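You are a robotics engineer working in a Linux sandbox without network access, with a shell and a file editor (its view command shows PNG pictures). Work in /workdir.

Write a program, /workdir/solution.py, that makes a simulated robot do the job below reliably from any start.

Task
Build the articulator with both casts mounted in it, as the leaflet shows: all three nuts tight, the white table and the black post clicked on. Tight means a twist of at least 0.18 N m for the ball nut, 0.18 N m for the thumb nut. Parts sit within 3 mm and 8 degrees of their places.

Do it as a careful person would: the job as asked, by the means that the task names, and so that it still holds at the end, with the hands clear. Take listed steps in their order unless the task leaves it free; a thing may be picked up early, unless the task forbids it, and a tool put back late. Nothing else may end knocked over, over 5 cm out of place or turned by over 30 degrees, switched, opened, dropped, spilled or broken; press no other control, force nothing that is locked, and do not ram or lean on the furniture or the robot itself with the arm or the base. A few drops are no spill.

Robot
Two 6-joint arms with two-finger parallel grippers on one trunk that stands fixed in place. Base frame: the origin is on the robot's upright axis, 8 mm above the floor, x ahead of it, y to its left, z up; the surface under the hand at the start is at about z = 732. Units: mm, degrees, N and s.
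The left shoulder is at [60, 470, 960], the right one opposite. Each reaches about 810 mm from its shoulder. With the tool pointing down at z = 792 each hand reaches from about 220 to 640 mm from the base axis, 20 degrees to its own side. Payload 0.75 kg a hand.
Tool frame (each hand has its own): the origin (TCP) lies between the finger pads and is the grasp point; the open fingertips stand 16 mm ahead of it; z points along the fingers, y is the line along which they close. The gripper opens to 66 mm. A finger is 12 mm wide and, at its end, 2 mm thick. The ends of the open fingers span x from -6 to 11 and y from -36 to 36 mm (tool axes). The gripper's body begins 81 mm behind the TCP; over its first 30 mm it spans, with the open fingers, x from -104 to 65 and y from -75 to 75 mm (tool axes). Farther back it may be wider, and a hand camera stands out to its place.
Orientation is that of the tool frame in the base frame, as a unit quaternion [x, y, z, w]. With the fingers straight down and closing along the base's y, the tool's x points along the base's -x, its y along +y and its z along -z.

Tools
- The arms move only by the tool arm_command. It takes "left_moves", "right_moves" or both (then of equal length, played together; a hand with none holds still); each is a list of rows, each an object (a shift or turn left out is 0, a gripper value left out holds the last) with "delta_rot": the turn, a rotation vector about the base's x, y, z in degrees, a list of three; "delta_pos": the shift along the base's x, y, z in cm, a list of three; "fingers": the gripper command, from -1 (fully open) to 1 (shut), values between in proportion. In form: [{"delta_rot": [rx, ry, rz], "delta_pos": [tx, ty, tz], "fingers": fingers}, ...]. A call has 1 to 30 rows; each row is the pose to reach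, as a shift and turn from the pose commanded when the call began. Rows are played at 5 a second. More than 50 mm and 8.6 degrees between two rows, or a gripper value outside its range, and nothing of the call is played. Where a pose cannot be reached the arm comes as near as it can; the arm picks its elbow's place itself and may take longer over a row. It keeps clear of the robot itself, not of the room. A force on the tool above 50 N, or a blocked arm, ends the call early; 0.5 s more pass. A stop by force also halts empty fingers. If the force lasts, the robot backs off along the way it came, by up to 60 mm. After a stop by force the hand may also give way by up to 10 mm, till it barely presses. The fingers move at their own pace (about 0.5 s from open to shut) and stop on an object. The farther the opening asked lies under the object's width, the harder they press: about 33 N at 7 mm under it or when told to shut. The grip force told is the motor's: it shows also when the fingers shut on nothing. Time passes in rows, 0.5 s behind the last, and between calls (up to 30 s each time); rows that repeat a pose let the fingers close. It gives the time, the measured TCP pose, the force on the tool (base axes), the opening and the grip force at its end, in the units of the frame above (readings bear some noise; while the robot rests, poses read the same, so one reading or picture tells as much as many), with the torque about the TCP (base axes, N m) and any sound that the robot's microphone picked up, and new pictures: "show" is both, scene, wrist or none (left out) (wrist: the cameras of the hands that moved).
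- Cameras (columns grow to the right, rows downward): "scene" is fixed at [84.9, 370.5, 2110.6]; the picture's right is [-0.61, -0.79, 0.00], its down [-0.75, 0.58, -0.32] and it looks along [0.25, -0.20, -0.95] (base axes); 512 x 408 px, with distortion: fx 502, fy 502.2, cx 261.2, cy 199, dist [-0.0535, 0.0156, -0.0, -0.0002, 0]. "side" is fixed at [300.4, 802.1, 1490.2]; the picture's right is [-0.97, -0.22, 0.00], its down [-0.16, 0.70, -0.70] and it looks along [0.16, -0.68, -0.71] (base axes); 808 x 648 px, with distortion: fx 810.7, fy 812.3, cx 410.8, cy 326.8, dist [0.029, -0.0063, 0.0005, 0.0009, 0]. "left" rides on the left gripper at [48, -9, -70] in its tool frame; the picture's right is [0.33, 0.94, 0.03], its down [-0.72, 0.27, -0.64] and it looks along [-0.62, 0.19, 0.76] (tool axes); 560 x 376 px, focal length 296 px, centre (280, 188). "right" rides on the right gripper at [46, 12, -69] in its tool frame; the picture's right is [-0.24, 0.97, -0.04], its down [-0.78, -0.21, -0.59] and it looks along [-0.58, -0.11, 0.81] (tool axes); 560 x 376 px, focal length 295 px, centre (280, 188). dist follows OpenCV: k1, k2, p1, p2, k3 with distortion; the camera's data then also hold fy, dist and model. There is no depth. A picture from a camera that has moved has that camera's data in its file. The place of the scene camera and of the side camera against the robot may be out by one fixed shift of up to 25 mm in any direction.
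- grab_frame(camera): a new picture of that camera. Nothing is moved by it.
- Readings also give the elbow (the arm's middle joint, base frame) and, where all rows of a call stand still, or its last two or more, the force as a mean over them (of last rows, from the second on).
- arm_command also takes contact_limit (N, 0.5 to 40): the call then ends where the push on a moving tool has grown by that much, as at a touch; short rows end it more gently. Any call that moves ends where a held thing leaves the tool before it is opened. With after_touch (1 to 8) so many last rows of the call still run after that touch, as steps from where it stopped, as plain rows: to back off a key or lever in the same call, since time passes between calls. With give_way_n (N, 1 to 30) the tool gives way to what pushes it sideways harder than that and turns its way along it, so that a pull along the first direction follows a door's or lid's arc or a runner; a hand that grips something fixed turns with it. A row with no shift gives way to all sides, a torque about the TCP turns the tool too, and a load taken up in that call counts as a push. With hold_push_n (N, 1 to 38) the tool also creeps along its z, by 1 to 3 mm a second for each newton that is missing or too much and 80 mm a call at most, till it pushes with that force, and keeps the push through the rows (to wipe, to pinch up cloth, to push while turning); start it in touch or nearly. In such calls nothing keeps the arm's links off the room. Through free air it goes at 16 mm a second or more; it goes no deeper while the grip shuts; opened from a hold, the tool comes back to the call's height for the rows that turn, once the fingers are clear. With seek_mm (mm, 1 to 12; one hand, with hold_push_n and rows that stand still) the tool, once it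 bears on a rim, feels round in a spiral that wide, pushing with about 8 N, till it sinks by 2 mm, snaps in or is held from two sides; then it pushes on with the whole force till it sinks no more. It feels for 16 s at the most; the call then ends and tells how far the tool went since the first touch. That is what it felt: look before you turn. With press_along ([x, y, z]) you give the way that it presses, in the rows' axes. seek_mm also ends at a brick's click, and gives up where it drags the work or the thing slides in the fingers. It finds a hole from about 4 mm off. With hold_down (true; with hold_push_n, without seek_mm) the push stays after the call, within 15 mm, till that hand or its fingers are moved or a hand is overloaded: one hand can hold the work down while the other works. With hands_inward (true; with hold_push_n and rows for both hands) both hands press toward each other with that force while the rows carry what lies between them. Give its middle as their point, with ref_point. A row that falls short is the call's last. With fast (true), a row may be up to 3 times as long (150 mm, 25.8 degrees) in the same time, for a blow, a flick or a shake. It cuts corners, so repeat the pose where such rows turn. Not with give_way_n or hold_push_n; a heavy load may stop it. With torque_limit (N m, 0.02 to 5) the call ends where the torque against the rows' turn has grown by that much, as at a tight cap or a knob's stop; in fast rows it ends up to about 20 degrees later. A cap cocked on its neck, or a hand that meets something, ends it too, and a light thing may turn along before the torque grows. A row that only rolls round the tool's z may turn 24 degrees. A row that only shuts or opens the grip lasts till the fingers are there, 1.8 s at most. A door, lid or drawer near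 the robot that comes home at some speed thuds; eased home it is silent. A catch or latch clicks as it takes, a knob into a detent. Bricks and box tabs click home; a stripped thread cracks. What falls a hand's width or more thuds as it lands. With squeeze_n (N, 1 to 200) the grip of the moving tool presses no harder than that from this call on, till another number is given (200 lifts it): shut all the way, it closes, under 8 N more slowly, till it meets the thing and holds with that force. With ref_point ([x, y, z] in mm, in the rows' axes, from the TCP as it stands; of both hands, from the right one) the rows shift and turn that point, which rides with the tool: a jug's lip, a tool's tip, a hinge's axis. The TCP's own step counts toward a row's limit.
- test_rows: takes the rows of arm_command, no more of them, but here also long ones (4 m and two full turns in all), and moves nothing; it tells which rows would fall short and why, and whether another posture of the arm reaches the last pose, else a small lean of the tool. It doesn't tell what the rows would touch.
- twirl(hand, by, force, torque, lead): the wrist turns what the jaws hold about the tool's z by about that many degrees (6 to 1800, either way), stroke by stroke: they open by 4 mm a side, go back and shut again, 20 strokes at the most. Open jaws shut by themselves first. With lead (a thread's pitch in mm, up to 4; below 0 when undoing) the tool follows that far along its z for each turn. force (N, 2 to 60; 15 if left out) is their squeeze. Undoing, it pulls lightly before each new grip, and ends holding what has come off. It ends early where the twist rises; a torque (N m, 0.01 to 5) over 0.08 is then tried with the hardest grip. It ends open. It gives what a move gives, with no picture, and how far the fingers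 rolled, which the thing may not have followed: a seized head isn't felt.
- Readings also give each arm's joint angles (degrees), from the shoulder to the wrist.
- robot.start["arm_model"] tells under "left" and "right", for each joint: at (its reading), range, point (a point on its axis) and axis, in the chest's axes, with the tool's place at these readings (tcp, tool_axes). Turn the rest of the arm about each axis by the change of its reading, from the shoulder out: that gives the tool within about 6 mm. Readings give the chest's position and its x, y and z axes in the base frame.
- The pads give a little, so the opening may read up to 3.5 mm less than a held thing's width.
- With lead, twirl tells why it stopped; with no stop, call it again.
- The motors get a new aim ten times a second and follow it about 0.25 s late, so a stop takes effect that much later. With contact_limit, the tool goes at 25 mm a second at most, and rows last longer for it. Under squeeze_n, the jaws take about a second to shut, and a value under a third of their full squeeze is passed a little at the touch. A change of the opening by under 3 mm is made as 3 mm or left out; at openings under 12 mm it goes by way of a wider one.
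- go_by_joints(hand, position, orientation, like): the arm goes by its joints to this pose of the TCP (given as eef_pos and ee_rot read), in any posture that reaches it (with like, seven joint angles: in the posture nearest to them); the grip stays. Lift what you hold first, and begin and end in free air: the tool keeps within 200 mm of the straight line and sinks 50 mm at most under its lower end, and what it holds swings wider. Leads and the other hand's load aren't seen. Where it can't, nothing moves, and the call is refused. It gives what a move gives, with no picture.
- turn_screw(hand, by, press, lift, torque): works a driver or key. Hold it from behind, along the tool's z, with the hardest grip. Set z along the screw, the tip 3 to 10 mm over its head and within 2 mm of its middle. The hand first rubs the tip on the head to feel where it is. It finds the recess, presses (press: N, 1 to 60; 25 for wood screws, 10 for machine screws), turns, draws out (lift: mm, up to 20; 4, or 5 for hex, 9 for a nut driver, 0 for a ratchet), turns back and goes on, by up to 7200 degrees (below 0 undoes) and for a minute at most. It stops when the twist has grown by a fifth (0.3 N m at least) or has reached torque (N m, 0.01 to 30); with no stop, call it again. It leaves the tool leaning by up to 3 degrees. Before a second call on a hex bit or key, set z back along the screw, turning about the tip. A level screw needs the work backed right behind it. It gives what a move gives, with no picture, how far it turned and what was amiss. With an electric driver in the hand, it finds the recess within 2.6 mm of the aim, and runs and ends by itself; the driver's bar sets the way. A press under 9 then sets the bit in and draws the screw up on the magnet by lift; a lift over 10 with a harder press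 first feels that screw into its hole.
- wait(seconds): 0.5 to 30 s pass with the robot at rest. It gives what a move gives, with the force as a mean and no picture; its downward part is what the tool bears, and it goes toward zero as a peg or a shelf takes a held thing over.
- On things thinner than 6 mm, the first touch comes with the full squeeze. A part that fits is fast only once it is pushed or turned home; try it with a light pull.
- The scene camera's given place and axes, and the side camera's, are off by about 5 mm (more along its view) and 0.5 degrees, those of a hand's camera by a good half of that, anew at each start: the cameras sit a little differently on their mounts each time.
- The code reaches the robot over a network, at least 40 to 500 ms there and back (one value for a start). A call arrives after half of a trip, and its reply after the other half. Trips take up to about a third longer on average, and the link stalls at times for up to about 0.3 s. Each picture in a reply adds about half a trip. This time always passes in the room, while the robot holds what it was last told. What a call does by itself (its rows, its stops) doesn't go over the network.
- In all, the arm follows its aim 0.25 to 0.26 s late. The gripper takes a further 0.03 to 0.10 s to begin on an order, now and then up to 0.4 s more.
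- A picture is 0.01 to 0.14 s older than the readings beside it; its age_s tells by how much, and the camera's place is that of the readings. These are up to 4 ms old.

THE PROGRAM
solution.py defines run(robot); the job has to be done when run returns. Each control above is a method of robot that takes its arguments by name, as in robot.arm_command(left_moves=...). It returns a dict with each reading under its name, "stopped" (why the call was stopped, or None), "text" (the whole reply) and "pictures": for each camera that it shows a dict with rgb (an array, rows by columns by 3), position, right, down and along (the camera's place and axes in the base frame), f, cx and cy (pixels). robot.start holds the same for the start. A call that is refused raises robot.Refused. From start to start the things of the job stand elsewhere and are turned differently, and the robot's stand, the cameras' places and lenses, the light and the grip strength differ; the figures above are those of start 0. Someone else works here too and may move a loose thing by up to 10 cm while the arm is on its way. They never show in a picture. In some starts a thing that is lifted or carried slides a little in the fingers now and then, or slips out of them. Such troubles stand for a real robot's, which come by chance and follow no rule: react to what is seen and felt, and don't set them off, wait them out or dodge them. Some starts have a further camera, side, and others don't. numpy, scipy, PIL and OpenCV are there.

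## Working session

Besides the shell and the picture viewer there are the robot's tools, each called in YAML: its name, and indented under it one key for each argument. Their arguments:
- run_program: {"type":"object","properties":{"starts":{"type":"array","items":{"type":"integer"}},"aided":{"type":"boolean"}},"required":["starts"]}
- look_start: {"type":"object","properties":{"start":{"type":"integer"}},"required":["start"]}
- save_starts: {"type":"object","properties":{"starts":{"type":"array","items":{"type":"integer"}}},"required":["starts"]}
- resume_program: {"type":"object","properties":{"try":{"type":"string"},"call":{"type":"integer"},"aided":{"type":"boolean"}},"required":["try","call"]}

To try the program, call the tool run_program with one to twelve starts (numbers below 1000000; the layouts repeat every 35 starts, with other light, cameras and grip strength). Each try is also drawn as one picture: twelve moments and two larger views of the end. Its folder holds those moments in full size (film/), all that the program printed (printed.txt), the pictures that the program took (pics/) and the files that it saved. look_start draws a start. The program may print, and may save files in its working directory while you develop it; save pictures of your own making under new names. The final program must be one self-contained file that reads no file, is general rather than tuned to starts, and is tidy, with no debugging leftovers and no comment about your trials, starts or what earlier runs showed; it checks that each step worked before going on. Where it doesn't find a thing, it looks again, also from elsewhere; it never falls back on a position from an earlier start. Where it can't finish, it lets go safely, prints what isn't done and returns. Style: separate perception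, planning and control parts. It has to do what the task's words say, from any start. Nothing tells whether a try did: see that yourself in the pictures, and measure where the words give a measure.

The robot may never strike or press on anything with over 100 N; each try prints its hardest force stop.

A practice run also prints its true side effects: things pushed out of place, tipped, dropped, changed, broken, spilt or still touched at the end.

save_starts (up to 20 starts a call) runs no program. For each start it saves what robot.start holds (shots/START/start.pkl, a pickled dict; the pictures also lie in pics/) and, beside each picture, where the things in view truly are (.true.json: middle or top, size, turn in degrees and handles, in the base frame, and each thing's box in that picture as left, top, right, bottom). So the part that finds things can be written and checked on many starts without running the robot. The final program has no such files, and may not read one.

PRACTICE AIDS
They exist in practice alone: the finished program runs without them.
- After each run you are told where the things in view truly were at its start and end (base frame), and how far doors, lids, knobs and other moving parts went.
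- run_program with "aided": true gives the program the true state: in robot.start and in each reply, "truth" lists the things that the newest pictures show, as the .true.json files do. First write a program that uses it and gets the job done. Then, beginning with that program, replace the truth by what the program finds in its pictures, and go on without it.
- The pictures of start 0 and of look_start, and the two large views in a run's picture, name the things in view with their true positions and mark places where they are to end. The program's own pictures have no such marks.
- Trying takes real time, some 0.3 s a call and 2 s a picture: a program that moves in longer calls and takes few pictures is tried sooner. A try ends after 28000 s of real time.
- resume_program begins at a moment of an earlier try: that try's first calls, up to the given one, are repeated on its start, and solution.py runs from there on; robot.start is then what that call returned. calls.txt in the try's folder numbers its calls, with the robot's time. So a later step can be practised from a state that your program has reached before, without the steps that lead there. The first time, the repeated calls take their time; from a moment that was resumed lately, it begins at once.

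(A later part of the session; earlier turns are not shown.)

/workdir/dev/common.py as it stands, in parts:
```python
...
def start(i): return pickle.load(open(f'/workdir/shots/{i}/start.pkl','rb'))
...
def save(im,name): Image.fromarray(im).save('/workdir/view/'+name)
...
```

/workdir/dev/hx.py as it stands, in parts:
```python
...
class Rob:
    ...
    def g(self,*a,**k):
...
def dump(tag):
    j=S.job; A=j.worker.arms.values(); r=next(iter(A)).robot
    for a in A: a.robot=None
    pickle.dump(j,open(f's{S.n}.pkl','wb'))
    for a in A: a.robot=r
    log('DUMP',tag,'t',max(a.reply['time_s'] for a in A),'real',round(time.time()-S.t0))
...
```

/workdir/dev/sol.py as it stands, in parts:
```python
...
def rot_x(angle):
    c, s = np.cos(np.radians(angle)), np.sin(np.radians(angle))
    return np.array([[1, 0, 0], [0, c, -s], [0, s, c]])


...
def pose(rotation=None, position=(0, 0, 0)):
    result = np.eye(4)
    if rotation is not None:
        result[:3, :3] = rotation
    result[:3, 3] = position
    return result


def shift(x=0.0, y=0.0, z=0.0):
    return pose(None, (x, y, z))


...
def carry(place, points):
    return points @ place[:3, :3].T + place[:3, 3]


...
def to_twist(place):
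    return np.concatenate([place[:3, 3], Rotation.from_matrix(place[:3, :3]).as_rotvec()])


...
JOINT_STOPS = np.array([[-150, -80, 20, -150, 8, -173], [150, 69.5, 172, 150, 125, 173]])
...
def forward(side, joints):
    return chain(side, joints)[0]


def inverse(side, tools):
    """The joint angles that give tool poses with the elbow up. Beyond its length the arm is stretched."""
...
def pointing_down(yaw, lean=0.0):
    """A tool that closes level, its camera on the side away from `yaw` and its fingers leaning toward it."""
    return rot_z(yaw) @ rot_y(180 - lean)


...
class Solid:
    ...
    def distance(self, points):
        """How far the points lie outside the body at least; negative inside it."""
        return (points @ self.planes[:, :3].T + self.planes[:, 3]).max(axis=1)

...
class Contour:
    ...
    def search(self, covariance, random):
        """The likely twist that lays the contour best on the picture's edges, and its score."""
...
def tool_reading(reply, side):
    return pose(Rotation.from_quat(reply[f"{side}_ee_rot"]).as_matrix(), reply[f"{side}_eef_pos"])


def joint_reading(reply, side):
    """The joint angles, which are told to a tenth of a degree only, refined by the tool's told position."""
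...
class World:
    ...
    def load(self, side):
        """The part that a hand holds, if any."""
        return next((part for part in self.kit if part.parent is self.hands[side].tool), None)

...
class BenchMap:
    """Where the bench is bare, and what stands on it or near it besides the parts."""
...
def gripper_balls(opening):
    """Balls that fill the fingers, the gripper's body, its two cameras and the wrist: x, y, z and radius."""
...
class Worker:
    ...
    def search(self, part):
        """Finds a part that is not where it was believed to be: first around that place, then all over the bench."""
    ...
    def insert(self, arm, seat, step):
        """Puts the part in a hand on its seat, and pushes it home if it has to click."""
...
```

run_program:
  starts: [66]
  aided: true

```text
start 66: the program ran to its end; ended at 1 s after 2 calls; force stops 0; side effects: none; picture: runs/030_start66/film.png
truly, at the start (base frame, mm): articulator frame middle [301.0, 124.0, 789.0], turned 86.0 degrees; column middle [211.0, 314.0, 782.0], turned -112.0 degrees; column middle [404.0, 117.0, 773.0], turned -78.0 degrees; cross bar middle [482.0, 343.0, 762.0], turned 101.0 degrees; black mounting plate middle [475.0, -201.0, 748.0], turned -144.0 degrees; yellow mounted cast middle [245.0, -157.0, 759.0], turned 67.0 degrees; wax bite middle [264.0, -84.0, 760.0], turned -42.0 degrees; blue mounted cast middle [441.0, -108.0, 762.0], turned -28.0 degrees; red mounting plate middle [447.0, 45.0, 755.0], turned -96.0 degrees; upper arm middle [381.0, 312.0, 767.0], turned 34.0 degrees; incisal pin middle [251.0, 303.0, 803.0], turned -90.0 degrees; ball nut middle [465.0, 456.0, 754.0], turned -47.0 degrees; ball nut middle [364.0, 219.0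, 754.0], turned 121.0 degrees; pin table middle [414.0, 432.0, 748.0], turned 76.0 degrees; thumb nut middle [203.0, 12.0, 748.0], turned -98.0 degrees; prop post middle [449.0, 199.0, 747.0], turned 103.0 degrees
truly, at the end (base frame, mm): articulator frame middle [301.0, 124.0, 789.0], turned 86.0 degrees; column middle [211.0, 314.0, 782.0], turned -112.0 degrees; column middle [404.0, 117.0, 773.0], turned -78.0 degrees; cross bar middle [482.0, 343.0, 762.0], turned 101.0 degrees; black mounting plate middle [475.0, -201.0, 748.0], turned -144.0 degrees; yellow mounted cast middle [245.0, -157.0, 759.0], turned 67.0 degrees; wax bite middle [264.0, -84.0, 760.0], turned -42.0 degrees; blue mounted cast middle [441.0, -108.0, 762.0], turned -28.0 degrees; red mounting plate middle [447.0, 45.0, 755.0], turned -96.0 degrees; upper arm middle [381.0, 312.0, 767.0], turned 34.0 degrees; incisal pin middle [251.0, 303.0, 803.0], turned -90.0 degrees; ball nut middle [465.0, 456.0, 754.0], turned -47.0 degrees; ball nut middle [364.0, 219.0, 754.0], turned 121.0 degrees; pin table middle [414.0, 432.0, 748.0], turned 76.0 degrees; thumb nut middle [203.0, 12.0, 748.0], turned -98.0 degrees; prop post middle [449.0, 199.0, 747.0], turned 103.0 degrees
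m reaches the last pose)', 'truth': [{'name': 'articulator frame', 'centre': [301.0, 124.0, 789.0], 'size': [131.0, 138.0, 96.0], 'yaw': 86.0, 'tilt': 0, 'foot_top_z': [741.0, 837.0]}, {'name': 'column', 'centre': [211.0, 314.0, 782.0], 'size': [19.0, 19.0, 63.0], 'yaw': -112.0, 'tilt': 0, 'foot_top_z': [750.0, 814.0]}, {'name': 'column', 'centre': [404.0, 117.0, 773.0], 'size': [19.0, 19.0, 63.0], 'yaw': -78.0, 'tilt': 0, 'foot_top_z': [741.0, 804.0]}, {'name': 'cross bar', 'centre': [482.0, 343.0, 762.0], 'size': [125.0, 21.0, 9.0], 'yaw': 101.0, 'tilt': 0, 'foot_top_z': [757.0, 767.0]}, {'name': 'black mounting plate', 'centre': [475.0, -201.0, 748.0], 'size': [50.0, 50.0, 15.0], 'yaw': -144.0, 'tilt': 0, 'foot_top_z': [741.0, 756.0]}, {'name': 'yellow mounted cast', 'centre': [245.0, -157.0, 759.0], 'size': [63.0, 46.0, 35.0], 'yaw': 67.0, 'tilt': 0, 'foot_top_z': [741.0, 776.0]}, {'name': 'wax bite', 'centre': [264.0, -84.0, 760.0], 'size': [61.0, 44.0, 8.0], 'yaw': -42.0, 'tilt': 0, 'foot_top_z': [756.0, 764.0]}, {'name': 'blue mounted cast', 'centre': [441.0, -108.0, 762.0], 'size': [63.0, 46.0, 41.0], 'yaw': -28.0, 'tilt': 0, 'foot_top_z': [741.0, 782.0]}, {'name': 'red mounting plate', 'centre': [447.0, 45.0, 755.0], 'size': [50.0, 50.0, 27.0], 'yaw': -96.0, 'tilt': 0, 'foot_top_z': [741.0, 768.0]}, {'name': 'upper arm', 'centre': [381.0, 312.0, 767.0], 'size': [129.0, 128.0, 20.0], 'yaw': 34.0, 'tilt': 0, 'foot_top_z': [757.0, 777.0]}, {'name': 'incisal pin', 'centre': [251.0, 303.0, 803.0], 'size': [14.0, 14.0, 106.0], 'yaw': -90.0, 'tilt': 1, 'foot_top_z': [750.0, 856.0]}, {'name': 'ball nut', 'centre': [465.0, 456.0, 754.0], 'size': [24.0, 24.0, 25.0], 'yaw': -47.0, 'tilt': 0, 'foot_top_z': [741.0, 766.0]}, {'name': 'ball nut', 'centre': [364.0, 219.0, 754.0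], 'size': [24.0, 24.0, 25.0], 'yaw': 121.0, 'tilt': 0, 'foot_top_z': [741.0, 766.0]}, {'name': 'pin table', 'centre': [414.0, 432.0, 748.0], 'size': [28.0, 28.0, 13.0], 'yaw': 76.0, 'tilt': 0, 'foot_top_z': [741.0, 754.0]}, {'name': 'thumb nut', 'centre': [203.0, 12.0, 748.0], 'size': [24.0, 24.0, 14.0], 'yaw': -98.0, 'tilt': 0, 'foot_top_z': [741.0, 755.0]}, {'name': 'prop post', 'centre': [449.0, 199.0, 747.0], 'size': [13.0, 13.0, 29.0], 'yaw': 103.0, 'tilt': 91, 'foot_top_z': [741.0, 754.0]}], 'pictures': {}}
left hand would fall short: row 6, 7, 8, 9, 10, 11 (row 6: the arm would meet the robot's body; short by 6.0 mm and 0.0 degrees; no clear posture reaches the last pose from here)
```

```bash
cd /workdir; ls runs/026_start66/o038* runs/026_start66/film; python - <<'E'
from PIL import Image
import glob
a=[Image.open(f).convert('RGB') for f in sorted(glob.glob('/workdir/runs/026_start66/o038[12]*'))]
b=Image.open('/workdir/start0/pics/000_side.png').convert('RGB')
im=Image.new('RGB',(1370,752))
for i,x in enumerate(a[:2]): im.paste(x.resize((560,376)),(0,376*i))
im.paste(b,(560,0)); im.save('/workdir/view/a.png')
E
```

```text
runs/026_start66/o0381_thumb.jpg
runs/026_start66/o0382_thumb.jpg

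runs/026_start66/film:
00_0s.png
01_40s.png
02_65s.png
03_135s.png
04_189s.png
05_266s.png
06_328s.png
07_458s.png
08_634s.png
09_836s.png
10_928s.png
11_1080s.png
```

View /workdir/view/a.png

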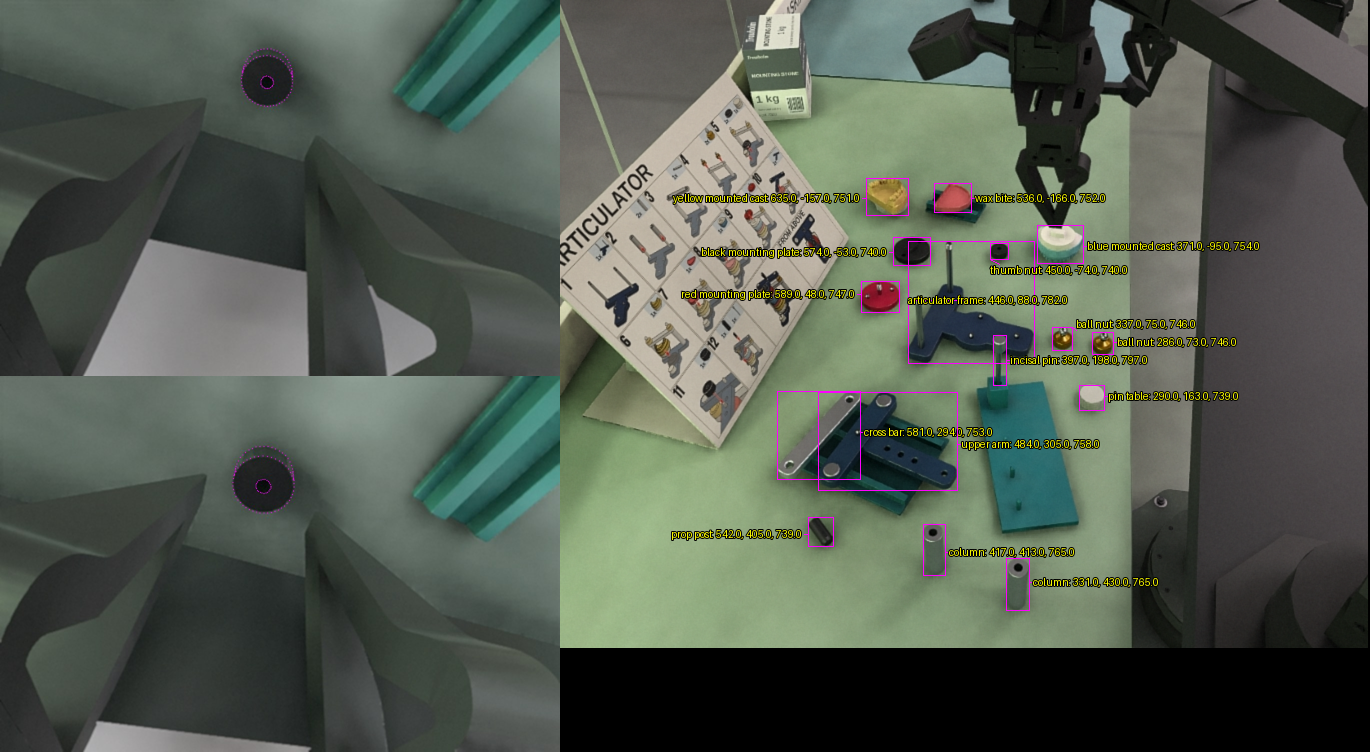

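```bash
cd /workdir; head -c 700 runs/030_start66/printed.txt; cat > solution.py <<'E'
import sys; sys.path.insert(0,'/workdir/dev')
from hx import *
import re
def run(robot):
    out=[]; rng=np.random.default_rng(int(robot.start['left_eef_pos'][0]))
    while len(out)<110:
        side=rng.choice(['left','right']); m=1 if side=='left' else -1
        T0=tool_reading(robot.start,side)
        def rows(Ts): return [dict(delta_pos=((T[:3,3]-T0[:3,3])/10).tolist(),delta_rot=np.degrees(to_twist(pose(T[:3,:3]@T0[:3,:3].T))[3:]).tolist()) for T in Ts]
        T=pose(pointing_down(rng.uniform(0,360),rng.choice([0,rng.uniform(-30,49)]))@rot_x(rng.choice([0,0,rng.uniform(-20,20)])),(170,m*rng.uniform(-80,420),rng.uniform(745,790)))
        Ts=[shift(x=x)@T for x in np.arange(220,-1,-10.)]
        Q=inverse(side,np.array(Ts)); ok=np.all((Q>JOINT_STOPS[0])&(Q<JOINT_STOPS[1]),axis=1)&(Q[:,2]>25)
        Ts=[T for T,o in zip(Ts,ok) if o]
        if len(Ts)<15 or abs(Q[ok][0,5]-joint_reading(robot.start,side)[5])>165: continue
        q0=joint_reading(robot.start,side)
        pre=[forward(side,q) for q in np.linspace(q0,Q[ok][0],7)[1:-1]]
        try: r=robot.test_rows(**{side+'_moves':rows(pre+Ts)})
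        except robot.Refused as e: print(e); continue
        out.append((side,pre+Ts,r['text']))
    pickle.dump(out,open('probe.pkl','wb'))
E
```

```text
[205.6  21.9 763. ]
0.21517539024353027 {'stopped': None, 'text': 'left hand would fall short: row 1, 2, 3, 4, 5, 6, 7, 8, 9, 10, 11, 12, 13, 14 (row 1: joint 6 at its end (1 is at the shoulder); short by 135.0 mm and 66.0 degrees; another posture of the arm reaches the last pose)', 'left hand would fall short': 'row 1, 2, 3, 4, 5, 6, 7, 8, 9, 10, 11, 12, 13, 14 (row 1: joint 6 at its end (1 is at the shoulder); short by 135.0 mm and 66.0 degrees; another posture of the arm reaches the last pose)', 'truth': [{'name': 'articulator frame', 'centre': [301.0, 124.0, 789.0], 'size': [131.0, 138.0, 96.0], 'yaw': 86.0, 'tilt': 0, 'foot_top_z': [741.0, 837.0]}, {'name': 'column', 'centre': [211.0, 3
```

run_program:
  starts: [66,56]
  aided: true

```text
start 66: the program ran to its end; ended at 34 s after 110 calls; force stops 0; side effects: none; picture: runs/031_start66/film.png
truly, at the start (base frame, mm): articulator frame middle [301.0, 124.0, 789.0], turned 86.0 degrees; column middle [211.0, 314.0, 782.0], turned -112.0 degrees; column middle [404.0, 117.0, 773.0], turned -78.0 degrees; cross bar middle [482.0, 343.0, 762.0], turned 101.0 degrees; black mounting plate middle [475.0, -201.0, 748.0], turned -144.0 degrees; yellow mounted cast middle [245.0, -157.0, 759.0], turned 67.0 degrees; wax bite middle [264.0, -84.0, 760.0], turned -42.0 degrees; blue mounted cast middle [441.0, -108.0, 762.0], turned -28.0 degrees; red mounting plate middle [447.0, 45.0, 755.0], turned -96.0 degrees; upper arm middle [381.0, 312.0, 767.0], turned 34.0 degrees; incisal pin middle [251.0, 303.0, 803.0], turned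 -90.0 degrees; ball nut middle [465.0, 456.0, 754.0], turned -47.0 degrees; ball nut middle [364.0, 219.0, 754.0], turned 121.0 degrees; pin table middle [414.0, 432.0, 748.0], turned 76.0 degrees; thumb nut middle [203.0, 12.0, 748.0], turned -98.0 degrees; prop post middle [449.0, 199.0, 747.0], turned 103.0 degrees
truly, at the end (base frame, mm): articulator frame middle [301.0, 124.0, 789.0], turned 86.0 degrees; column middle [211.0, 314.0, 782.0], turned -112.0 degrees; column middle [404.0, 117.0, 773.0], turned -78.0 degrees; cross bar middle [482.0, 343.0, 762.0], turned 101.0 degrees; black mounting plate middle [475.0, -201.0, 748.0], turned -144.0 degrees; yellow mounted cast middle [245.0, -157.0, 759.0], turned 67.0 degrees; wax bite middle [264.0, -84.0, 760.0], turned -42.0 degrees; blue mounted cast middle [441.0, -108.0, 762.0], turned -28.0 degrees; red mounting plate middle [447.0, 45.0, 755.0], turned -96.0 degrees; upper arm middle [381.0, 312.0, 767.0], turned 34.0 degrees; incisal pin middle [251.0, 303.0, 803.0], turned -90.0 degrees; ball nut middle [465.0, 456.0, 754.0], turned -47.0 degrees; ball nut middle [364.0, 219.0, 754.0], turned 121.0 degrees; pin table middle [414.0, 432.0, 748.0], turned 76.0 degrees; thumb nut middle [203.0, 12.0, 748.0], turned -98.0 degrees; prop post middle [449.0, 199.0, 747.0], turned 103.0 degrees

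start 56: the program ran to its end; ended at 29 s after 110 calls; force stops 0; side effects: none; picture: runs/031_start56/film.png
truly, at the start (base frame, mm): articulator frame middle [439.0, -8.0, 781.0], turned 174.0 degrees; column middle [440.0, 351.0, 764.0], turned 107.0 degrees; column middle [328.0, -32.0, 764.0], turned -35.0 degrees; cross bar middle [663.0, 150.0, 751.0], turned 76.0 degrees; black mounting plate middle [457.0, -418.0, 739.0], turned -35.0 degrees; yellow mounted cast middle [498.0, -241.0, 750.0], turned 18.0 degrees; wax bite middle [372.0, -299.0, 752.0], turned 170.0 degrees; blue mounted cast middle [557.0, -143.0, 753.0], turned -148.0 degrees; red mounting plate middle [628.0, -294.0, 745.0], turned -27.0 degrees; upper arm middle [546.0, 175.0, 756.0], turned 170.0 degrees; incisal pin middle [415.0, 109.0, 796.0], turned -95.0 degrees; ball nut middle [358.0, 320.0, 744.0], turned 169.0 degrees; ball nut middle [635.0, 313.0, 744.0], turned 99.0 degrees; pin table middle [492.0, 320.0, 738.0], turned -17.0 degrees; thumb nut middle [412.0, 271.0, 748.0], turned -116.0 degrees; prop post middle [618.0, -66.0, 738.0], turned 22.0 degrees
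truly, at the end (base frame, mm): articulator frame middle [439.0, -8.0, 781.0], turned 174.0 degrees; column middle [440.0, 351.0, 764.0], turned 107.0 degrees; column middle [328.0, -32.0, 764.0], turned -35.0 degrees; cross bar middle [663.0, 150.0, 751.0], turned 76.0 degrees; black mounting plate middle [457.0, -418.0, 739.0], turned -35.0 degrees; yellow mounted cast middle [498.0, -241.0, 750.0], turned 18.0 degrees; wax bite middle [372.0, -299.0, 752.0], turned 170.0 degrees; blue mounted cast middle [557.0, -143.0, 753.0], turned -148.0 degrees; red mounting plate middle [628.0, -294.0, 745.0], turned -27.0 degrees; upper arm middle [546.0, 175.0, 756.0], turned 170.0 degrees; incisal pin middle [415.0, 109.0, 796.0], turned -95.0 degrees; ball nut middle [358.0, 320.0, 744.0], turned 169.0 degrees; ball nut middle [635.0, 313.0, 744.0], turned 99.0 degrees; pin table middle [492.0, 320.0, 738.0], turned -17.0 degrees; thumb nut middle [412.0, 271.0, 748.0], turned -116.0 degrees; prop post middle [618.0, -66.0, 738.0], turned 22.0 degrees
```

```bash
cd /workdir; cat > /tmp/a.py <<'E'
import sys; sys.path.insert(0,'/workdir/dev')
from hx import *
import re,collections
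D=[x for s in (66,56) for x in pickle.load(open(f'/workdir/runs/031_start{s}/probe.pkl','rb'))]
C=collections.Counter(); B=gripper_balls(66.0); out=[]; free=[]
for side,Ts,t in D:
    m=re.search(r'\(row (\d+): ([^;]*); short by ([\d.]+) mm and ([\d.]+)',t)
    C[m[2] if m else t[:40]]+=1
    def gap(T): g=BenchMap.ROBOT_FOOT.distance(carry(T,B[:,:3]))-B[:,3]; return g.min(),g.argmin()
    if m and 'body' in m[2]:
        i=int(m[1])-1; T=Ts[i]; g,k=gap(T)
        out.append((round(g,1),float(m[3]),k,T[:3,3],carry(T,B[k,:3]),inverse(side,T)))
    elif not m: free.append(round(gap(Ts[-1])[0]))
print(C); print(sorted(free))
for o in sorted(out,key=lambda o:o[0]): print(*o)
E
python /tmp/a.py | cut -c1-200
```

```text
Counter({"the arm would meet the robot's body": 195, 'the arm would meet the other arm': 16, 'joint 6 at its end (1 is at the shoulder)': 6, 'every row is in reach': 3})
[-4, 18, 40]
-32.1 10.0 14 [230.  -92.5 748.3] [147.5 -41.2 842.9] [ 69.8  35.1 103.7 -12.2  43.7 -69.4]
-29.2 9.0 11 [210.  -74.4 778.4] [147.  -37.6 833.8] [-77.9  42.8  83.9  18.1  32.  -87.5]
-25.3 5.0 11 [210.   92.1 767. ] [153.2 104.9 837.7] [-71.9  29.4 109.8  11.9  38.3 -78.7]
-24.7 11.0 7 [270.  200.3 762.1] [184.  224.7 863.3] [ -70.5   25.6  142.   111.6   35.5 -162.4]
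-24.3 12.0 14 [230.  362.8 750.4] [160.7 303.4 850.7] [-37.2  12.4 153.3  21.   14.1  81.9]
-23.1 13.0 11 [ 220.  -271.9  777.8] [ 152.8 -276.3  839.9] [ 61.4   9.  148.3 -44.   19.2  87. ]
-22.7 9.0 14 [290.  200.2 757.7] [184.3 198.2 842.6] [-56.1  23.7 126.1  28.5  25.3  97.4]
-22.4 9.0 14 [ 290.  -146.7  758.6] [ 184.6 -134.3  842.9] [ 61.2  29.  114.6 -24.6  33.4 -91.8]
-22.3 5.0 10 [210.  253.  762.7] [162.  250.5 840.7] [-55.3  15.2 139.6   0.   25.2 -46.4]
-21.5 4.0 10 [ 220.  -331.4  770.5] [ 165.9 -352.2  841.5] [ 28.5   6.3 159.8  85.   13.2 -40.1]
-21.3 10.0 10 [ 200.  -170.5  763.7] [ 152.5 -177.7  841.7] [ 64.9  22.1 125.1  -0.   32.8  68.3]
-21.1 12.0 11 [190.  253.1 746.9] [173.9 231.4 834.5] [-51.5  27.8 125.7 -12.6  49.7 -59.3]
-21.0 12.0 14 [220. 218. 746.] [150.  175.3 854. ] [-57.6  22.  132.1  -0.   25.8  91. ]
-20.5 13.0 10 [210.  157.5 764.5] [162.1 161.5 842.5] [-64.4  23.8 121.4   0.   34.8 -47.6]
-20.3 9.0 14 [220.  316.3 751.3] [141.  354.5 854.7] [ -30.2   14.1  154.4  -75.    15.8 -131.8]
-18.6 13.0 6 [ 260.  -209.9  749.6] [ 183.4 -183.4  834.9] [ 61.1  24.2 128.3 -31.3  28.5  18. ]
-18.2 11.0 6 [240.  -49.1 748.4] [183.8 -39.5 851.4] [ 66.8  39.8  93.    0.   47.1 -13.4]
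-18.0 8.0 10 [210.  144.3 767. ] [162.  143.4 845. ] [-65.3  24.7 118.6   0.   36.6 -54.4]
-17.6 8.0 12 [260.  -22.3 773.9] [184.4  -2.1 848.1] [ 76.8  43.3  85.  -33.3  57.4 111.5]
-17.5 8.0 12 [260.  103.5 754.1] [184.5  83.9 828.6] [ -74.1   35.5  107.    40.8   44.6 -120.1]
-17.3 5.0 11 [220.   73.3 760.1] [177.7  50.6 838.1] [-68.6  42.   87.2   1.3  65.2 -85.8]
-17.1 11.0 6 [ 230.  -385.8  747.8] [ 184.9 -350.9  850.8] [ 26.3  12.5 154.7   0.   12.9 -25.9]
-16.9 5.0 6 [ 240.  -238.7  756.2] [ 174.7 -252.7  853.1] [ 54.7  18.2 136.5 -10.4  21.5 -37.8]
-16.9 5.0 14 [240.  -31.8 746.7] [190.1  33.2 854.7] [ 67.7  42.3  88.3   0.   49.4 -59.9]
-16.8 12.0 6 [ 240.  -261.   746.1] [ 185.2 -283.7  847.7] [ 45.6  18.8 140.2  17.2  17.4 -71.8]
-16.7 7.0 10 [240.  191.9 769.3] [178.3 192.6 837. ] [-62.2  19.1 130.4  20.5  25.2 -70.4]
-16.2 12.0 14 [ 210.  -327.2  780.8] [ 104.2 -293.9  858.8] [ 61.8   7.6 151.4 -40.1  30.2 -71.5]
-16.2 4.0 12 [260.    2.8 770.3] [185.8  34.2 842. ] [ 77.9  50.5  71.9 -31.5  67.2 115.8]
-16.0 10.0 8 [280.  -93.  762.6] [199.7   0.9 872. ] [ 75.9  53.8  76.6 -37.8  84.3 141.4]
-16.0 8.0 12 [ 250.  -184.4  776.7] [ 185.9 -145.   854. ] [ 70.2  26.6 118.1 -32.9  49.  118.7]
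-15.8 11.0 6 [240.   70.7 746.9] [186.2  44.8 848.4] [ 69.9  53.7  65.3   6.   52.3 -31.7]
-15.8 5.0 11 [230.   -4.1 758.6] [179.2   2.2 834.6] [71.7 48.1 73.9 -4.8 64.3 57.8]
-15.7 9.0 14 [230.  352.2 751.3] [169.6 296.8 859.3] [-34.7  12.7 151.3  -0.   16.  102.7]
-15.2 11.0 0 [240.  115.  750.2] [186.8 189.7 824.1] [ -47.4   34.5  134.8 -127.4   42.9  158.8]
-14.6 9.0 0 [260.  119.5 755. ] [187.4 108.9 847.1] [-64.4  29.8 113.   15.8  32.3  -1.1]
-14.5 13.0 0 [ 230.  -256.   752.5] [ 174.4 -268.6  855.5] [ 51.5  18.3 137.6  -0.   24.1 128.7]
-14.5 9.0 14 [240.  232.9 777.4] [170.9 151.1 860.5] [-62.   18.9 129.   21.9  39.9  50.3]
-14.5 5.0 11 [240.  -27.  766.6] [180.5 -18.1 835.8] [ 71.6  39.1  90.6 -12.2  47.7  78.6]
-14.2 7.0 6 [ 250.  -165.2  760. ] [ 187.8 -124.8  851.4] [ 65.7  38.2  99.3 -15.   67.1 -22.2]
-14.0 6.0 6 [250.  -11.7 749.2] [188.    0.9 848.5] [68.9 45.1 82.  -4.4 52.4 -7. ]
-14.0 9.0 10 [200.  222.5 778.4] [166. 175. 849.] [-62.6  23.4 121.1   3.7  54.1 -83.3]
-13.8 10.0 144 [230.   50.5 788.7] [167.2  45.7 830.1] [ 73.2  49.   65.4  -4.   63.1 -33.3]
-13.6 11.0 6 [240.   85.1 749. ] [188.4 137.  841.2] [-57.4  30.5 119.8 -63.   18.3 -82.3]
-13.4 7.0 0 [ 230.  -369.   753.2] [ 188.6 -320.4  852. ] [ 38.6  17.4 143.4 -13.9  34.3 163.8]
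-13.2 9.0 10 [ 240.  -270.6  788.9] [ 176.4 -245.4  849.8] [ 59.8   8.8 144.4 -40.2  25.4 136. ]
-13.0 10.0 10 [220.   70.4 789.9] [151.1  76.1 850. ] [ 79.6  55.4  54.3 -18.5  72.1  98.7]
-13.0 6.0 0 [270.  -14.7 758.1] [189.   -1.3 842.5] [-69.9  38.5 102.1  48.9  11.9 -58.2]
-12.9 4.0 10 [ 230.  -228.2  750. ] [ 182.1 -231.8  828. ] [ 54.9  20.9 132.8  -0.   26.3  62.6]
-12.8 9.0 0 [ 260.  -407.9  758.1] [ 189.2 -419.5  851.4] [ -4.5  13.7 160.2 100.7  23.2  14.2]
-12.8 12.0 143 [230.  216.4 775. ] [168.2 210.8 817.8] [-60.1  19.5 126.9   9.5  39.   37. ]
-12.7 10.0 156 [230.  241.9 788.9] [168.3 245.3 833.5] [ -55.7   13.2  133.4    5.8   35.7 -126.6]
-12.4 7.0 0 [ 240.  -382.7  763.6] [ 189.3 -333.1  857.6] [ 41.3  18.  141.4 -23.6  41.8 159.9]
-12.4 9.0 10 [ 230.  -202.8  748.7] [ 182.6 -210.4  826.7] [ 57.5  23.3 128.2  -0.   28.6  60.4]
-12.4 11.0 11 [ 230.  -255.5  746.4] [ 182.6 -247.6  824.4] [ 51.6  19.6 137.5  -0.   22.9  49.1]
-12.4 8.0 14 [220.   -4.5 754.2] [180.5  66.8 862.6] [ 68.4  50.5  70.6   6.8  69.  -69.4]
-12.4 6.0 11 [230.  -78.3 765. ] [182.6 -97.8 840.9] [ 67.2  32.6 103.5  -2.   41.9  35. ]
-12.3 13.0 142 [ 210.  -154.6  780.7] [ 168.7 -141.3  832.1] [ 57.4  28.4 110.4  15.4  55.9 -16.4]
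-12.1 11.0 155 [220.   75.9 777.1] [168.9 114.9 818.1] [-58.4  26.9 118.2 -53.   26.2  78.4]
-12.1 10.0 155 [ 190.  -310.7  786.7] [ 168.9 -367.7  832.7] [ 50.8   3.  151.2  -0.   25.8  53.2]
-12.1 10.0 155 [ 220.  -165.2  789.5] [ 168.9 -198.1  835.5] [ 62.3  19.5 121.7  -0.   38.8 101.6]
-12.0 9.0 0 [ 240.  -193.7  757.8] [ 179.8 -207.7  858. ] [ 64.   26.  120.8 -18.1  41.  132.8]
-12.0 8.0 0 [ 260.  -166.6  759.5] [ 190.  -127.1  845.6] [ 67.3  40.9  96.8 -21.   71.  154. ]
-11.9 9.0 6 [230.  -11.5 749.5] [190.1  29.2 852.5] [69.7 44.3 83.6 -0.  52.2 25.3]
-11.9 11.0 143 [230.  238.8 767.4] [169.1 246.9 811.2] [-47.8  13.7 143.4 -37.1  14.   89.3]
-11.7 11.0 156 [ 230.  -261.3  762.3] [ 169.3 -263.3  808.3] [ 50.8  15.8 138.5   0.   25.7 -23.1]
-11.7 11.0 6 [ 230.  -127.6  755.3] [ 178.4 -151.9  858.3] [ 63.6  29.3 113.    0.   37.7 -51.6]
-11.7 8.0 156 [ 230.  -248.2  786.6] [ 169.3 -245.5  832.6] [ 52.5  12.  136.    0.   31.9 -17. ]
-11.6 13.0 0 [ 230.  -117.3  755.4] [ 174.1 -128.6  858.4] [ 64.3  30.4 110.7  -0.   38.9 142.8]
-11.5 12.0 155 [230.  280.2 777.6] [169.5 286.1 823.6] [-48.2  11.  141.4  -0.   27.6  29.5]
-11.5 9.0 143 [220.   55.2 765.9] [169.5  56.5 821.9] [-63.4  35.1  99.5 -17.8  44.6  48.7]
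-11.4 10.0 143 [230.   54.4 788.1] [169.6  66.6 831.6] [-70.5  36.4  90.5   7.3  58.3  47.1]
-11.1 11.0 155 [220.   27.8 763.5] [169.9  41.  819.4] [ 68.6  51.9  65.5  10.2  67.9 147.9]
-11.1 11.0 0 [230.  -39.7 755.9] [173.6 -48.  858.9] [ 68.4  39.6  91.7  -0.   48.8 150. ]
-11.1 10.0 156 [ 230.  -418.9  772.6] [ 169.9 -428.2  818.6] [ 16.7   3.7 157.1   0.   19.3 -64.1]
-11.0 13.0 155 [230.  360.8 765.9] [170.  347.1 810.9] [-36.    9.1 150.8   8.6  22.6  18.2]
-11.0 13.0 155 [230.  117.  757.7] [170.  107.8 803.8] [-64.2  30.1 110.6  -0.2  39.3  -0.7]
-10.9 4.0 11 [220.  283.7 752.9] [184.1 307.8 833.6] [-28.8  18.4 149.9 -77.5  26.2  20.7]
-10.8 9.0 144 [ 230.  -336.4  779.8] [ 170.2 -336.3  825.8] [ 38.2   6.  149.2   0.   24.7 -66.4]
-10.8 12.0 143 [ 230.  -307.3  766.9] [ 170.2 -306.7  812.9] [ 43.7  11.3 145.5  -0.   23.2 149. ]
-10.7 11.0 144 [230.   12.  765.4] [170.3   8.6 811.4] [ 70.6  46.1  76.2   0.   57.8 -37.3]
-10.7 8.0 144 [230.  348.  788.8] [170.3 350.4 834.8] [ -35.7    2.9  150.4    0.    26.7 -138. ]
-10.7 12.0 144 [230.  182.5 772.4] [170.3 179.2 818.4] [ -59.4   21.   124.3    0.    34.7 -167.3]
-10.6 7.0 144 [230.  -92.8 784.6] [170.4 -97.6 830.6] [ 65.7  29.1 104.9   0.   46.  -43.5]
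-10.6 10.0 144 [ 230.  -296.5  779.3] [ 170.4 -300.5  825.3] [ 45.6   9.3 143.8   0.   26.9 -63. ]
-10.6 10.0 143 [230.   66.1 762. ] [170.4  61.1 808. ] [-67.2  35.4  98.6  -0.   46.   32.6]
-10.5 6.0 144 [ 230.  -246.1  785.4] [ 170.5 -240.3  831.4] [ 52.8  12.5 135.7   0.   31.8 -46.3]
-10.5 5.0 14 [ 240.  -368.2  772.3] [ 189.6 -282.5  864.5] [ 39.    8.  150.8 -24.2  24.6 -59.1]
-10.5 13.0 156 [ 230.  -321.7  763.6] [ 170.5 -309.4  809.6] [ 41.1  11.2 147.5   0.   21.3 -19.4]
-10.4 11.0 156 [230.  410.4 779.4] [170.6 395.8 824.8] [ -21.1    2.1  156.2    4.2   22.3 -109.7]
-10.4 12.0 0 [ 230.  -395.9  747.8] [ 191.6 -349.2  848.8] [ 29.5  15.6 148.9 -12.6  25.9 162.5]
-10.3 12.0 156 [230.   -0.5 777.6] [170.7  18.1 821.7] [70.8 40.  85.7 -2.4 49.3 21.2]
-10.3 9.0 144 [230.   61.8 771.9] [170.7  69.1 817.9] [ 72.3  55.   56.9   0.   68.2 -25.4]
-10.2 11.0 156 [ 230.  -158.5  774. ] [ 170.8 -144.9  820. ] [ 61.4  23.2 119.5  -0.   37.3   2.3]
-10.1 7.0 144 [230.  382.7 789.3] [170.9 383.5 836.2] [ -26.6    0.6  153.6   -1.2   26.4 -129.5]
-9.9 10.0 162 [ 230.  -148.5  787.2] [ 171.1 -180.9  833.5] [ 64.1  18.7 124.9  -7.8  27.2 -62.5]
-9.9 9.0 144 [ 230.  -266.4  776.8] [ 171.1 -271.7  823.6] [ 48.   11.7 140.5   6.5  26.2 -65. ]
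-9.8 9.0 155 [210.  352.9 786. ] [171.2 311.8 837.1] [-32.5   1.  155.  -12.9  23.8   3.4]
-9.8 6.0 14 [240.  289.2 775.9] [175.  210.6 865.2] [-53.9  13.  139.9  21.7  31.8  56.8]
-9.4 10.0 14 [230.  364.5 789.6] [128.1 317.2 865.6] [-49.8   1.1 157.8  49.8  23.9  58.8]
-9.3 6.0 144 [ 230.  -266.8  776.4] [ 171.7 -253.4  822.4] [ 50.1  12.4 139.3   0.   28.3 -41.6]
-9.2 5.0 143 [230.  -10.3 789.1] [171.8 -23.9 835.1] [ 69.7  39.9  83.   -0.   57.1 161.2]
-9.1 10.0 143 [230.   64.9 765.7] [171.9  50.7 811.7] [ 72.4  56.3  55.5  -0.   68.2 163.3]
-9.1 5.0 0 [ 230.  -351.3  760.1] [ 192.9 -288.9  852.7] [ 44.9  21.9 135.2 -14.   47.7 167.5]
-9.0 8.0 144 [230.  374.3 783.1] [172.  379.  831.1] [ -38.     6.2  149.1   15.7   32.7 -143.3]
-9.0 5.0 0 [240.   50.5 773.6] [189.9 111.3 861. ] [-58.5  29.7 116.1 -67.6  20.7 100. ]
-9.0 6.0 155 [ 220.  -336.4  789.9] [ 172.  -368.7  839.6] [ 20.7   6.5 149.6  36.8  34.9  43.1]
-8.9 9.0 143 [230.  228.5 787. ] [172.1 239.  834.2] [-51.9  12.9 134.7  -8.9  30.1  66.7]
-8.9 6.0 156 [ 230.  -396.2  769.7] [ 172.1 -414.7  815.7] [ 23.5   5.4 155.6   0.   19.1 -66.4]
-8.9 10.0 156 [230.  124.4 785.5] [172.1 140.8 832.3] [ -63.6   25.6  111.5   -0.6   43.6 -119.3]
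-8.9 13.0 156 [230.  199.4 774.3] [172.1 217.8 820.3] [ -57.9   19.   127.5    0.    33.5 -112.3]
-8.9 9.0 155 [230.    8.5 761.6] [172.1  26.8 807.6] [ 70.4  45.9  77.3  -0.   56.7 160.1]
-8.8 5.0 6 [ 250.  -252.4  748.5] [ 193.2 -219.3  846.2] [ 52.3  20.5 134.8 -12.   24.5   3.4]
-8.7 11.0 144 [230.  -40.5 768.6] [172.3 -56.3 814.6] [ 68.4  37.9  91.9   0.   50.3 -51.5]
-8.7 11.0 143 [230.   42.9 771.1] [172.3  58.4 817.1] [-68.3  37.3  92.5  -0.   50.3  51.4]
-8.7 6.0 0 [ 260.  -234.7  770.2] [ 186.4 -223.1  861.3] [ 64.3  27.  120.7 -29.6  52.4 145.5]
-8.7 9.0 155 [220.  391.7 763.1] [172.3 394.1 822.5] [-16.2  12.3 149.2 -16.9  31.8  69.1]
-8.6 6.0 156 [ 230.  -416.   771.5] [ 172.4 -409.9  821. ] [ 32.2  10.3 150.  -23.7  34.  -26.5]
-8.6 5.0 156 [230.  -36.2 785.9] [172.4 -30.6 835.5] [ -67.9   39.3   87.4  -15.7   37.6 -138.6]
-8.5 13.0 156 [230.  227.5 779.2] [172.5 247.1 825.2] [ -55.    15.4  132.6    0.    32.  -108.2]
-8.5 6.0 10 [230.  205.  758.5] [186.5 225.5 836.5] [-57.3  21.3 128.6   0.   30.1 -20.1]
-8.4 7.0 155 [220.  -34.6 777.6] [172.6 -57.4 832.8] [-69.1  45.6  75.  -10.7  55.7 -19.7]
-8.3 9.0 155 [ 230.  -390.9  773.7] [ 172.7 -401.1  822.9] [ 10.    6.2 155.3  35.8  24.5  49.7]
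-8.2 12.0 144 [220.  244.7 776.4] [172.8 218.5 829.1] [ -49.6   13.6  137.5  -14.5   29.  -172.2]
-8.1 11.0 156 [240.  348.5 775.6] [172.9 361.1 809.6] [ -35.6    4.1  156.8   12.2    8.3 -111.1]
-8.1 7.0 155 [ 220.  -288.3  751.5] [ 172.9 -271.4  809. ] [ 42.   19.6 137.4  14.6  33.6 116.9]
-8.1 13.0 0 [260.  297.1 780.5] [178.4 321.  861.9] [-49.1   8.1 149.6  52.1  13.9  10.4]
-8.1 5.0 6 [250.  253.  751.7] [193.9 241.1 854.5] [ -48.9   19.9  134.4    0.4   25.6 -151.2]
-8.1 6.0 11 [ 230.  -273.9  765.2] [ 186.9 -295.2  843.2] [ 49.1  14.2 140.5  -0.   25.3  10.7]
-7.9 10.0 156 [230.  -96.9 771.1] [173.1 -84.3 820.2] [ 63.2  27.1 113.5   9.   31.1   3.7]
-7.8 11.0 156 [200.  311.  776.3] [173.2 353.7 833.5] [-32.3  15.6 140.6 -25.6  43.8 -45. ]
-7.8 8.0 156 [ 200.  -124.7  785. ] [173.2 -70.2 831. ] [ 67.9  23.7 115.1  -0.   41.2  59.7]
-7.7 4.0 6 [260.  268.4 754.6] [194.3 244.3 849.2] [ -57.2   26.5  125.    23.7   47.  -150.9]
-7.4 6.0 0 [230.  302.5 753.1] [192.6 324.  862.6] [-43.1  17.7 139.6  -3.4  30.1  79.8]
-7.4 9.0 6 [230.  343.7 752.1] [194.6 412.3 841. ] [-21.2  13.9 154.1 -63.6  18.4  -3.7]
-7.4 5.0 6 [220.   62.8 748.1] [194.6   0.6 844.8] [ 63.8  48.6  82.7  46.5  39.1 -72.3]
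-7.4 6.0 155 [ 200.  -323.3  788.5] [ 173.6 -375.4  837.5] [ 36.3   6.  147.5  17.9  35.   39.6]
-7.3 5.0 144 [220.  -19.9 752. ] [173.7  -9.9 810.7] [ 65.4  46.6  79.6  13.7  61.9 -38.4]
-7.3 11.0 14 [ 270.  -312.   764.8] [ 199.7 -409.6  827.4] [ 22.8  13.9 154.  109.7  20.   48. ]
-7.2 5.0 10 [190.  194.3 764.8] [185.1 184.9 855.8] [-52.1  30.  116.6 -23.5  57.3 -27.1]
-7.2 6.0 11 [230.  209.3 777.8] [186.5 188.9 855.8] [-56.9  17.4 129.3   0.   33.3 -94. ]
-7.1 9.0 6 [230.  416.8 765.3] [194.9 482.  856.8] [ -0.9   8.4 156.5 -40.3  23.1  -7.6]
-7.1 8.0 141 [210.  237.3 781.2] [173.9 217.2 834.3] [-52.5  29.9 113.3  -7.   68.7  22.2]
-7.0 6.0 156 [220.  120.7 760.5] [174.  105.  819.2] [ -59.4   32.8  106.1  -15.2   50.3 -134.8]
-6.9 7.0 6 [240.   -5.  769.2] [169.9   6.1 863.1] [72.  42.9 82.1 -9.9 54.1 -3.2]
-6.9 12.0 156 [200.  104.9 772.9] [174.1 168.3 806.3] [-55.9  26.6 120.6 -51.7  34.4 -32.4]
-6.8 12.0 192 [220.   63.3 762.9] [174.2  30.2 840.5] [ 73.3  55.1  58.4  -0.1  66.  -72.9]
-6.8 6.0 6 [ 230.  -151.4  759.3] [ 190.5 -189.9  863.2] [ 60.8  26.4 117.7   3.4  36.3 -73. ]
-6.7 6.0 144 [230.  -48.9 781.7] [174.3 -69.7 828.1] [ 67.4  34.7  94.9   1.8  49.5 -57.7]
-6.7 8.0 156 [230.   69.3 778.9] [174.3  65.3 830.8] [ -68.3   44.    79.7    2.9   75.4 -130. ]
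-6.5 9.0 155 [190.  415.9 787.1] [174.5 359.9 836.4] [-19.1   2.9 154.2  -4.1  37.6  -6.2]
-6.5 5.0 155 [ 230.  -146.5  769.9] [ 174.5 -128.1  818.9] [ 60.9  25.7 115.8   4.   40.  147.4]
-6.4 4.0 0 [ 250.  -192.8  748.6] [ 195.6 -153.9  845.4] [ 60.5  33.7 109.4 -10.2  55.4 161.8]
-6.4 11.0 156 [230.  173.2 778.3] [174.6 198.2 824.3] [ -60.2   21.   122.4    0.    36.6 -108. ]
-6.3 4.0 144 [ 230.  -271.5  760. ] [ 174.7 -259.6  809.9] [ 47.3  16.6 138.1   5.8  28.3 -51.2]
-6.1 4.0 6 [250.  270.6 748.8] [195.9 252.6 851.8] [ -46.4   19.3  137.1    0.    23.6 -154.8]
-5.8 5.0 0 [ 250.  -121.4  762.7] [ 196.2 -191.6  840.4] [ 58.5  24.1 126.5  36.2   9.8  74.4]
-5.7 4.0 14 [270.  -40.6 745.4] [ 201.3 -118.5  832.5] [-71.6  62.1  48.9  11.4  75.8  56.3]
-5.3 5.0 10 [ 210.  -126.9  772. ] [ 185.4 -105.6  857.7] [ 60.7  31.1 106.4  13.3  53.9  82.9]
-5.3 9.0 11 [ 210.  -299.7  780.7] [ 160.5 -297.1  857.7] [ 51.6   8.2 145.4  -6.9  29.1  42.3]
-5.1 4.0 14 [ 230.  -281.7  763.3] [ 192.7 -356.7  869.9] [ 40.8  15.  140.9  20.1  27.3 151. ]
-5.1 4.0 6 [260.  196.4 745.4] [196.9 200.  844.7] [ -51.3   22.6  134.4  -27.6    9.3 -136.9]
-5.1 3.0 156 [ 240.  -277.8  789.3] [ 175.9 -270.9  829.9] [ 44.7   5.3 148.5  12.1  13.9 -24.4]
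-5.0 8.0 143 [210.   16.9 784.9] [176.   63.7 833.3] [-63.8  37.   92.4 -25.6  49.7  95.6]
-5.0 8.0 10 [220.  150.5 780. ] [173.5 162.6 858. ] [-63.4  22.6 118.8   0.   38.6 -36.8]
-4.9 4.0 6 [240.  214.9 763.9] [180.3 221.6 865.1] [ -51.8   17.2  136.5  -15.7   17.4 -139.3]
-4.8 3.0 6 [240.  143.6 762.2] [185.9 161.7 865.2] [ -61.1   27.1  115.3    0.    37.6 -132.7]
-4.7 5.0 187 [250.  320.5 789.7] [176.3 331.5 835.9] [-44.8   2.1 156.7  68.2   8.7 -29.6]
-4.4 10.0 143 [ 230.  -345.2  775.1] [ 176.6 -317.6  820.7] [ 36.6   6.6 150.5  -1.   22.9 169.5]
-4.3 3.0 0 [240.  363.7 745.6] [197.7 325.5 848.6] [-30.6  14.5 150.7   0.2  14.9  17.3]
-4.2 4.0 143 [230.   70.2 786.4] [176.8  93.  834.8] [-60.   27.4 111.1 -29.4  32.6  75.7]
-4.2 3.0 156 [ 240.  -262.8  780.6] [ 176.8 -253.4  822.2] [ 52.   12.3 138.   -8.5  29.1  -5. ]
-3.9 8.0 21 [190.  133.6 786.3] [172.1 101.4 775.5] [-57.5  31.6 105.6 -23.5  62.9 -36.1]
-3.7 9.0 155 [210.  137.8 785.8] [177.3  86.  831.3] [-66.5  22.1 117.9   2.3  38.9 -55.1]
-3.6 6.0 155 [240.  392.7 787.3] [177.4 385.  830.1] [-17.5  -0.8 157.7 -18.9  17.7  59.7]
-3.4 4.0 144 [ 240.  -305.5  770. ] [ 177.6 -301.   812.2] [ 49.2  13.5 140.9 -16.3  31.1 -43.3]
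-3.3 4.0 144 [ 230.  -315.5  783. ] [ 177.7 -344.5  829. ] [ 42.3   6.8 146.4   0.   26.7 -91.4]
-3.2 7.0 155 [230.   34.5 764.9] [177.8   6.9 813. ] [ 68.8  47.6  73.6   8.5  55.2 114.4]
-3.1 5.0 0 [ 230.  -151.9  745.4] [ 198.9 -104.4  848.5] [ 61.2  42.1  94.7   1.3  69.9 156.2]
-2.9 5.0 144 [240.  174.1 775.7] [178.1 188.8 816.3] [ -55.3   17.6  132.1  -19.9   17.6 -138.1]
-2.6 5.0 143 [220.    3.4 749.9] [178.4  45.7 796.5] [-58.4  41.3 101.4 -64.9  36.9 114.6]
-2.1 9.0 14 [ 300.  -111.   762.7] [204.9 -30.8 816.6] [ 67.8  44.2  87.3 -27.9  68.3 -64.4]
-2.0 5.0 155 [230.   15.8 781.7] [179.  -15.2 829. ] [ 69.   43.8  77.1   5.1  57.3 110.7]
-1.8 6.0 176 [210.   53.2 774.7] [179.2   5.2 842.7] [ 74.   51.5  63.2   0.   65.2 -92. ]
-1.6 4.0 6 [240.  374.4 765.4] [188.5 350.1 868.4] [ -28.     8.5  151.9    0.    19.6 -143.3]
-1.6 3.0 0 [240.   19.8 750.7] [200.4 -30.7 849.4] [ 65.   44.2  85.5  19.4  41.  116.9]
-1.4 7.0 191 [200.   47.2 761.8] [179.6  96.8 841.4] [-69.1  37.   95.6  -7.6  48.8 106.2]
-1.1 5.0 10 [ 210.  -166.3  784.7] [ 165.1 -186.8  861.9] [ 58.2  16.  131.8  24.5  23.2  46.9]
-1.1 3.0 155 [ 240.  -293.3  769. ] [ 179.9 -302.4  815. ] [ 44.5  12.6 142.   -0.   25.4 107.9]
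-0.7 3.0 155 [ 240.  -198.1  768.3] [ 180.3 -209.2  814.3] [ 56.5  20.8 126.1  -0.   33.1 118. ]
-0.7 5.0 156 [220.  202.3 786.9] [180.3 248.3 832.9] [-59.1  15.9 129.    0.   35.1 -82. ]
-0.7 4.0 144 [210.   22.2 770.7] [180.3 -31.6 814.4] [  58.2   44.2   92.5   62.    48.4 -118.6]
-0.6 5.0 156 [200.  241.  781.1] [180.4 295.4 830.7] [-45.   17.  133.5 -27.8  42.4 -40.7]
-0.4 6.0 191 [220.  222.3 769. ] [180.6 262.  847. ] [-57.1  17.2 132.9  -0.   29.9  98.7]
-0.4 5.0 10 [ 220.  -355.6  763.7] [ 194.6 -348.9  851.4] [ 22.3  12.4 148.7  26.9  30.   34. ]
0.1 4.0 155 [ 230.  -323.1  754.4] [ 181.1 -351.3  805.7] [ 28.3  15.8 145.9  33.3  26.4  51. ]
```

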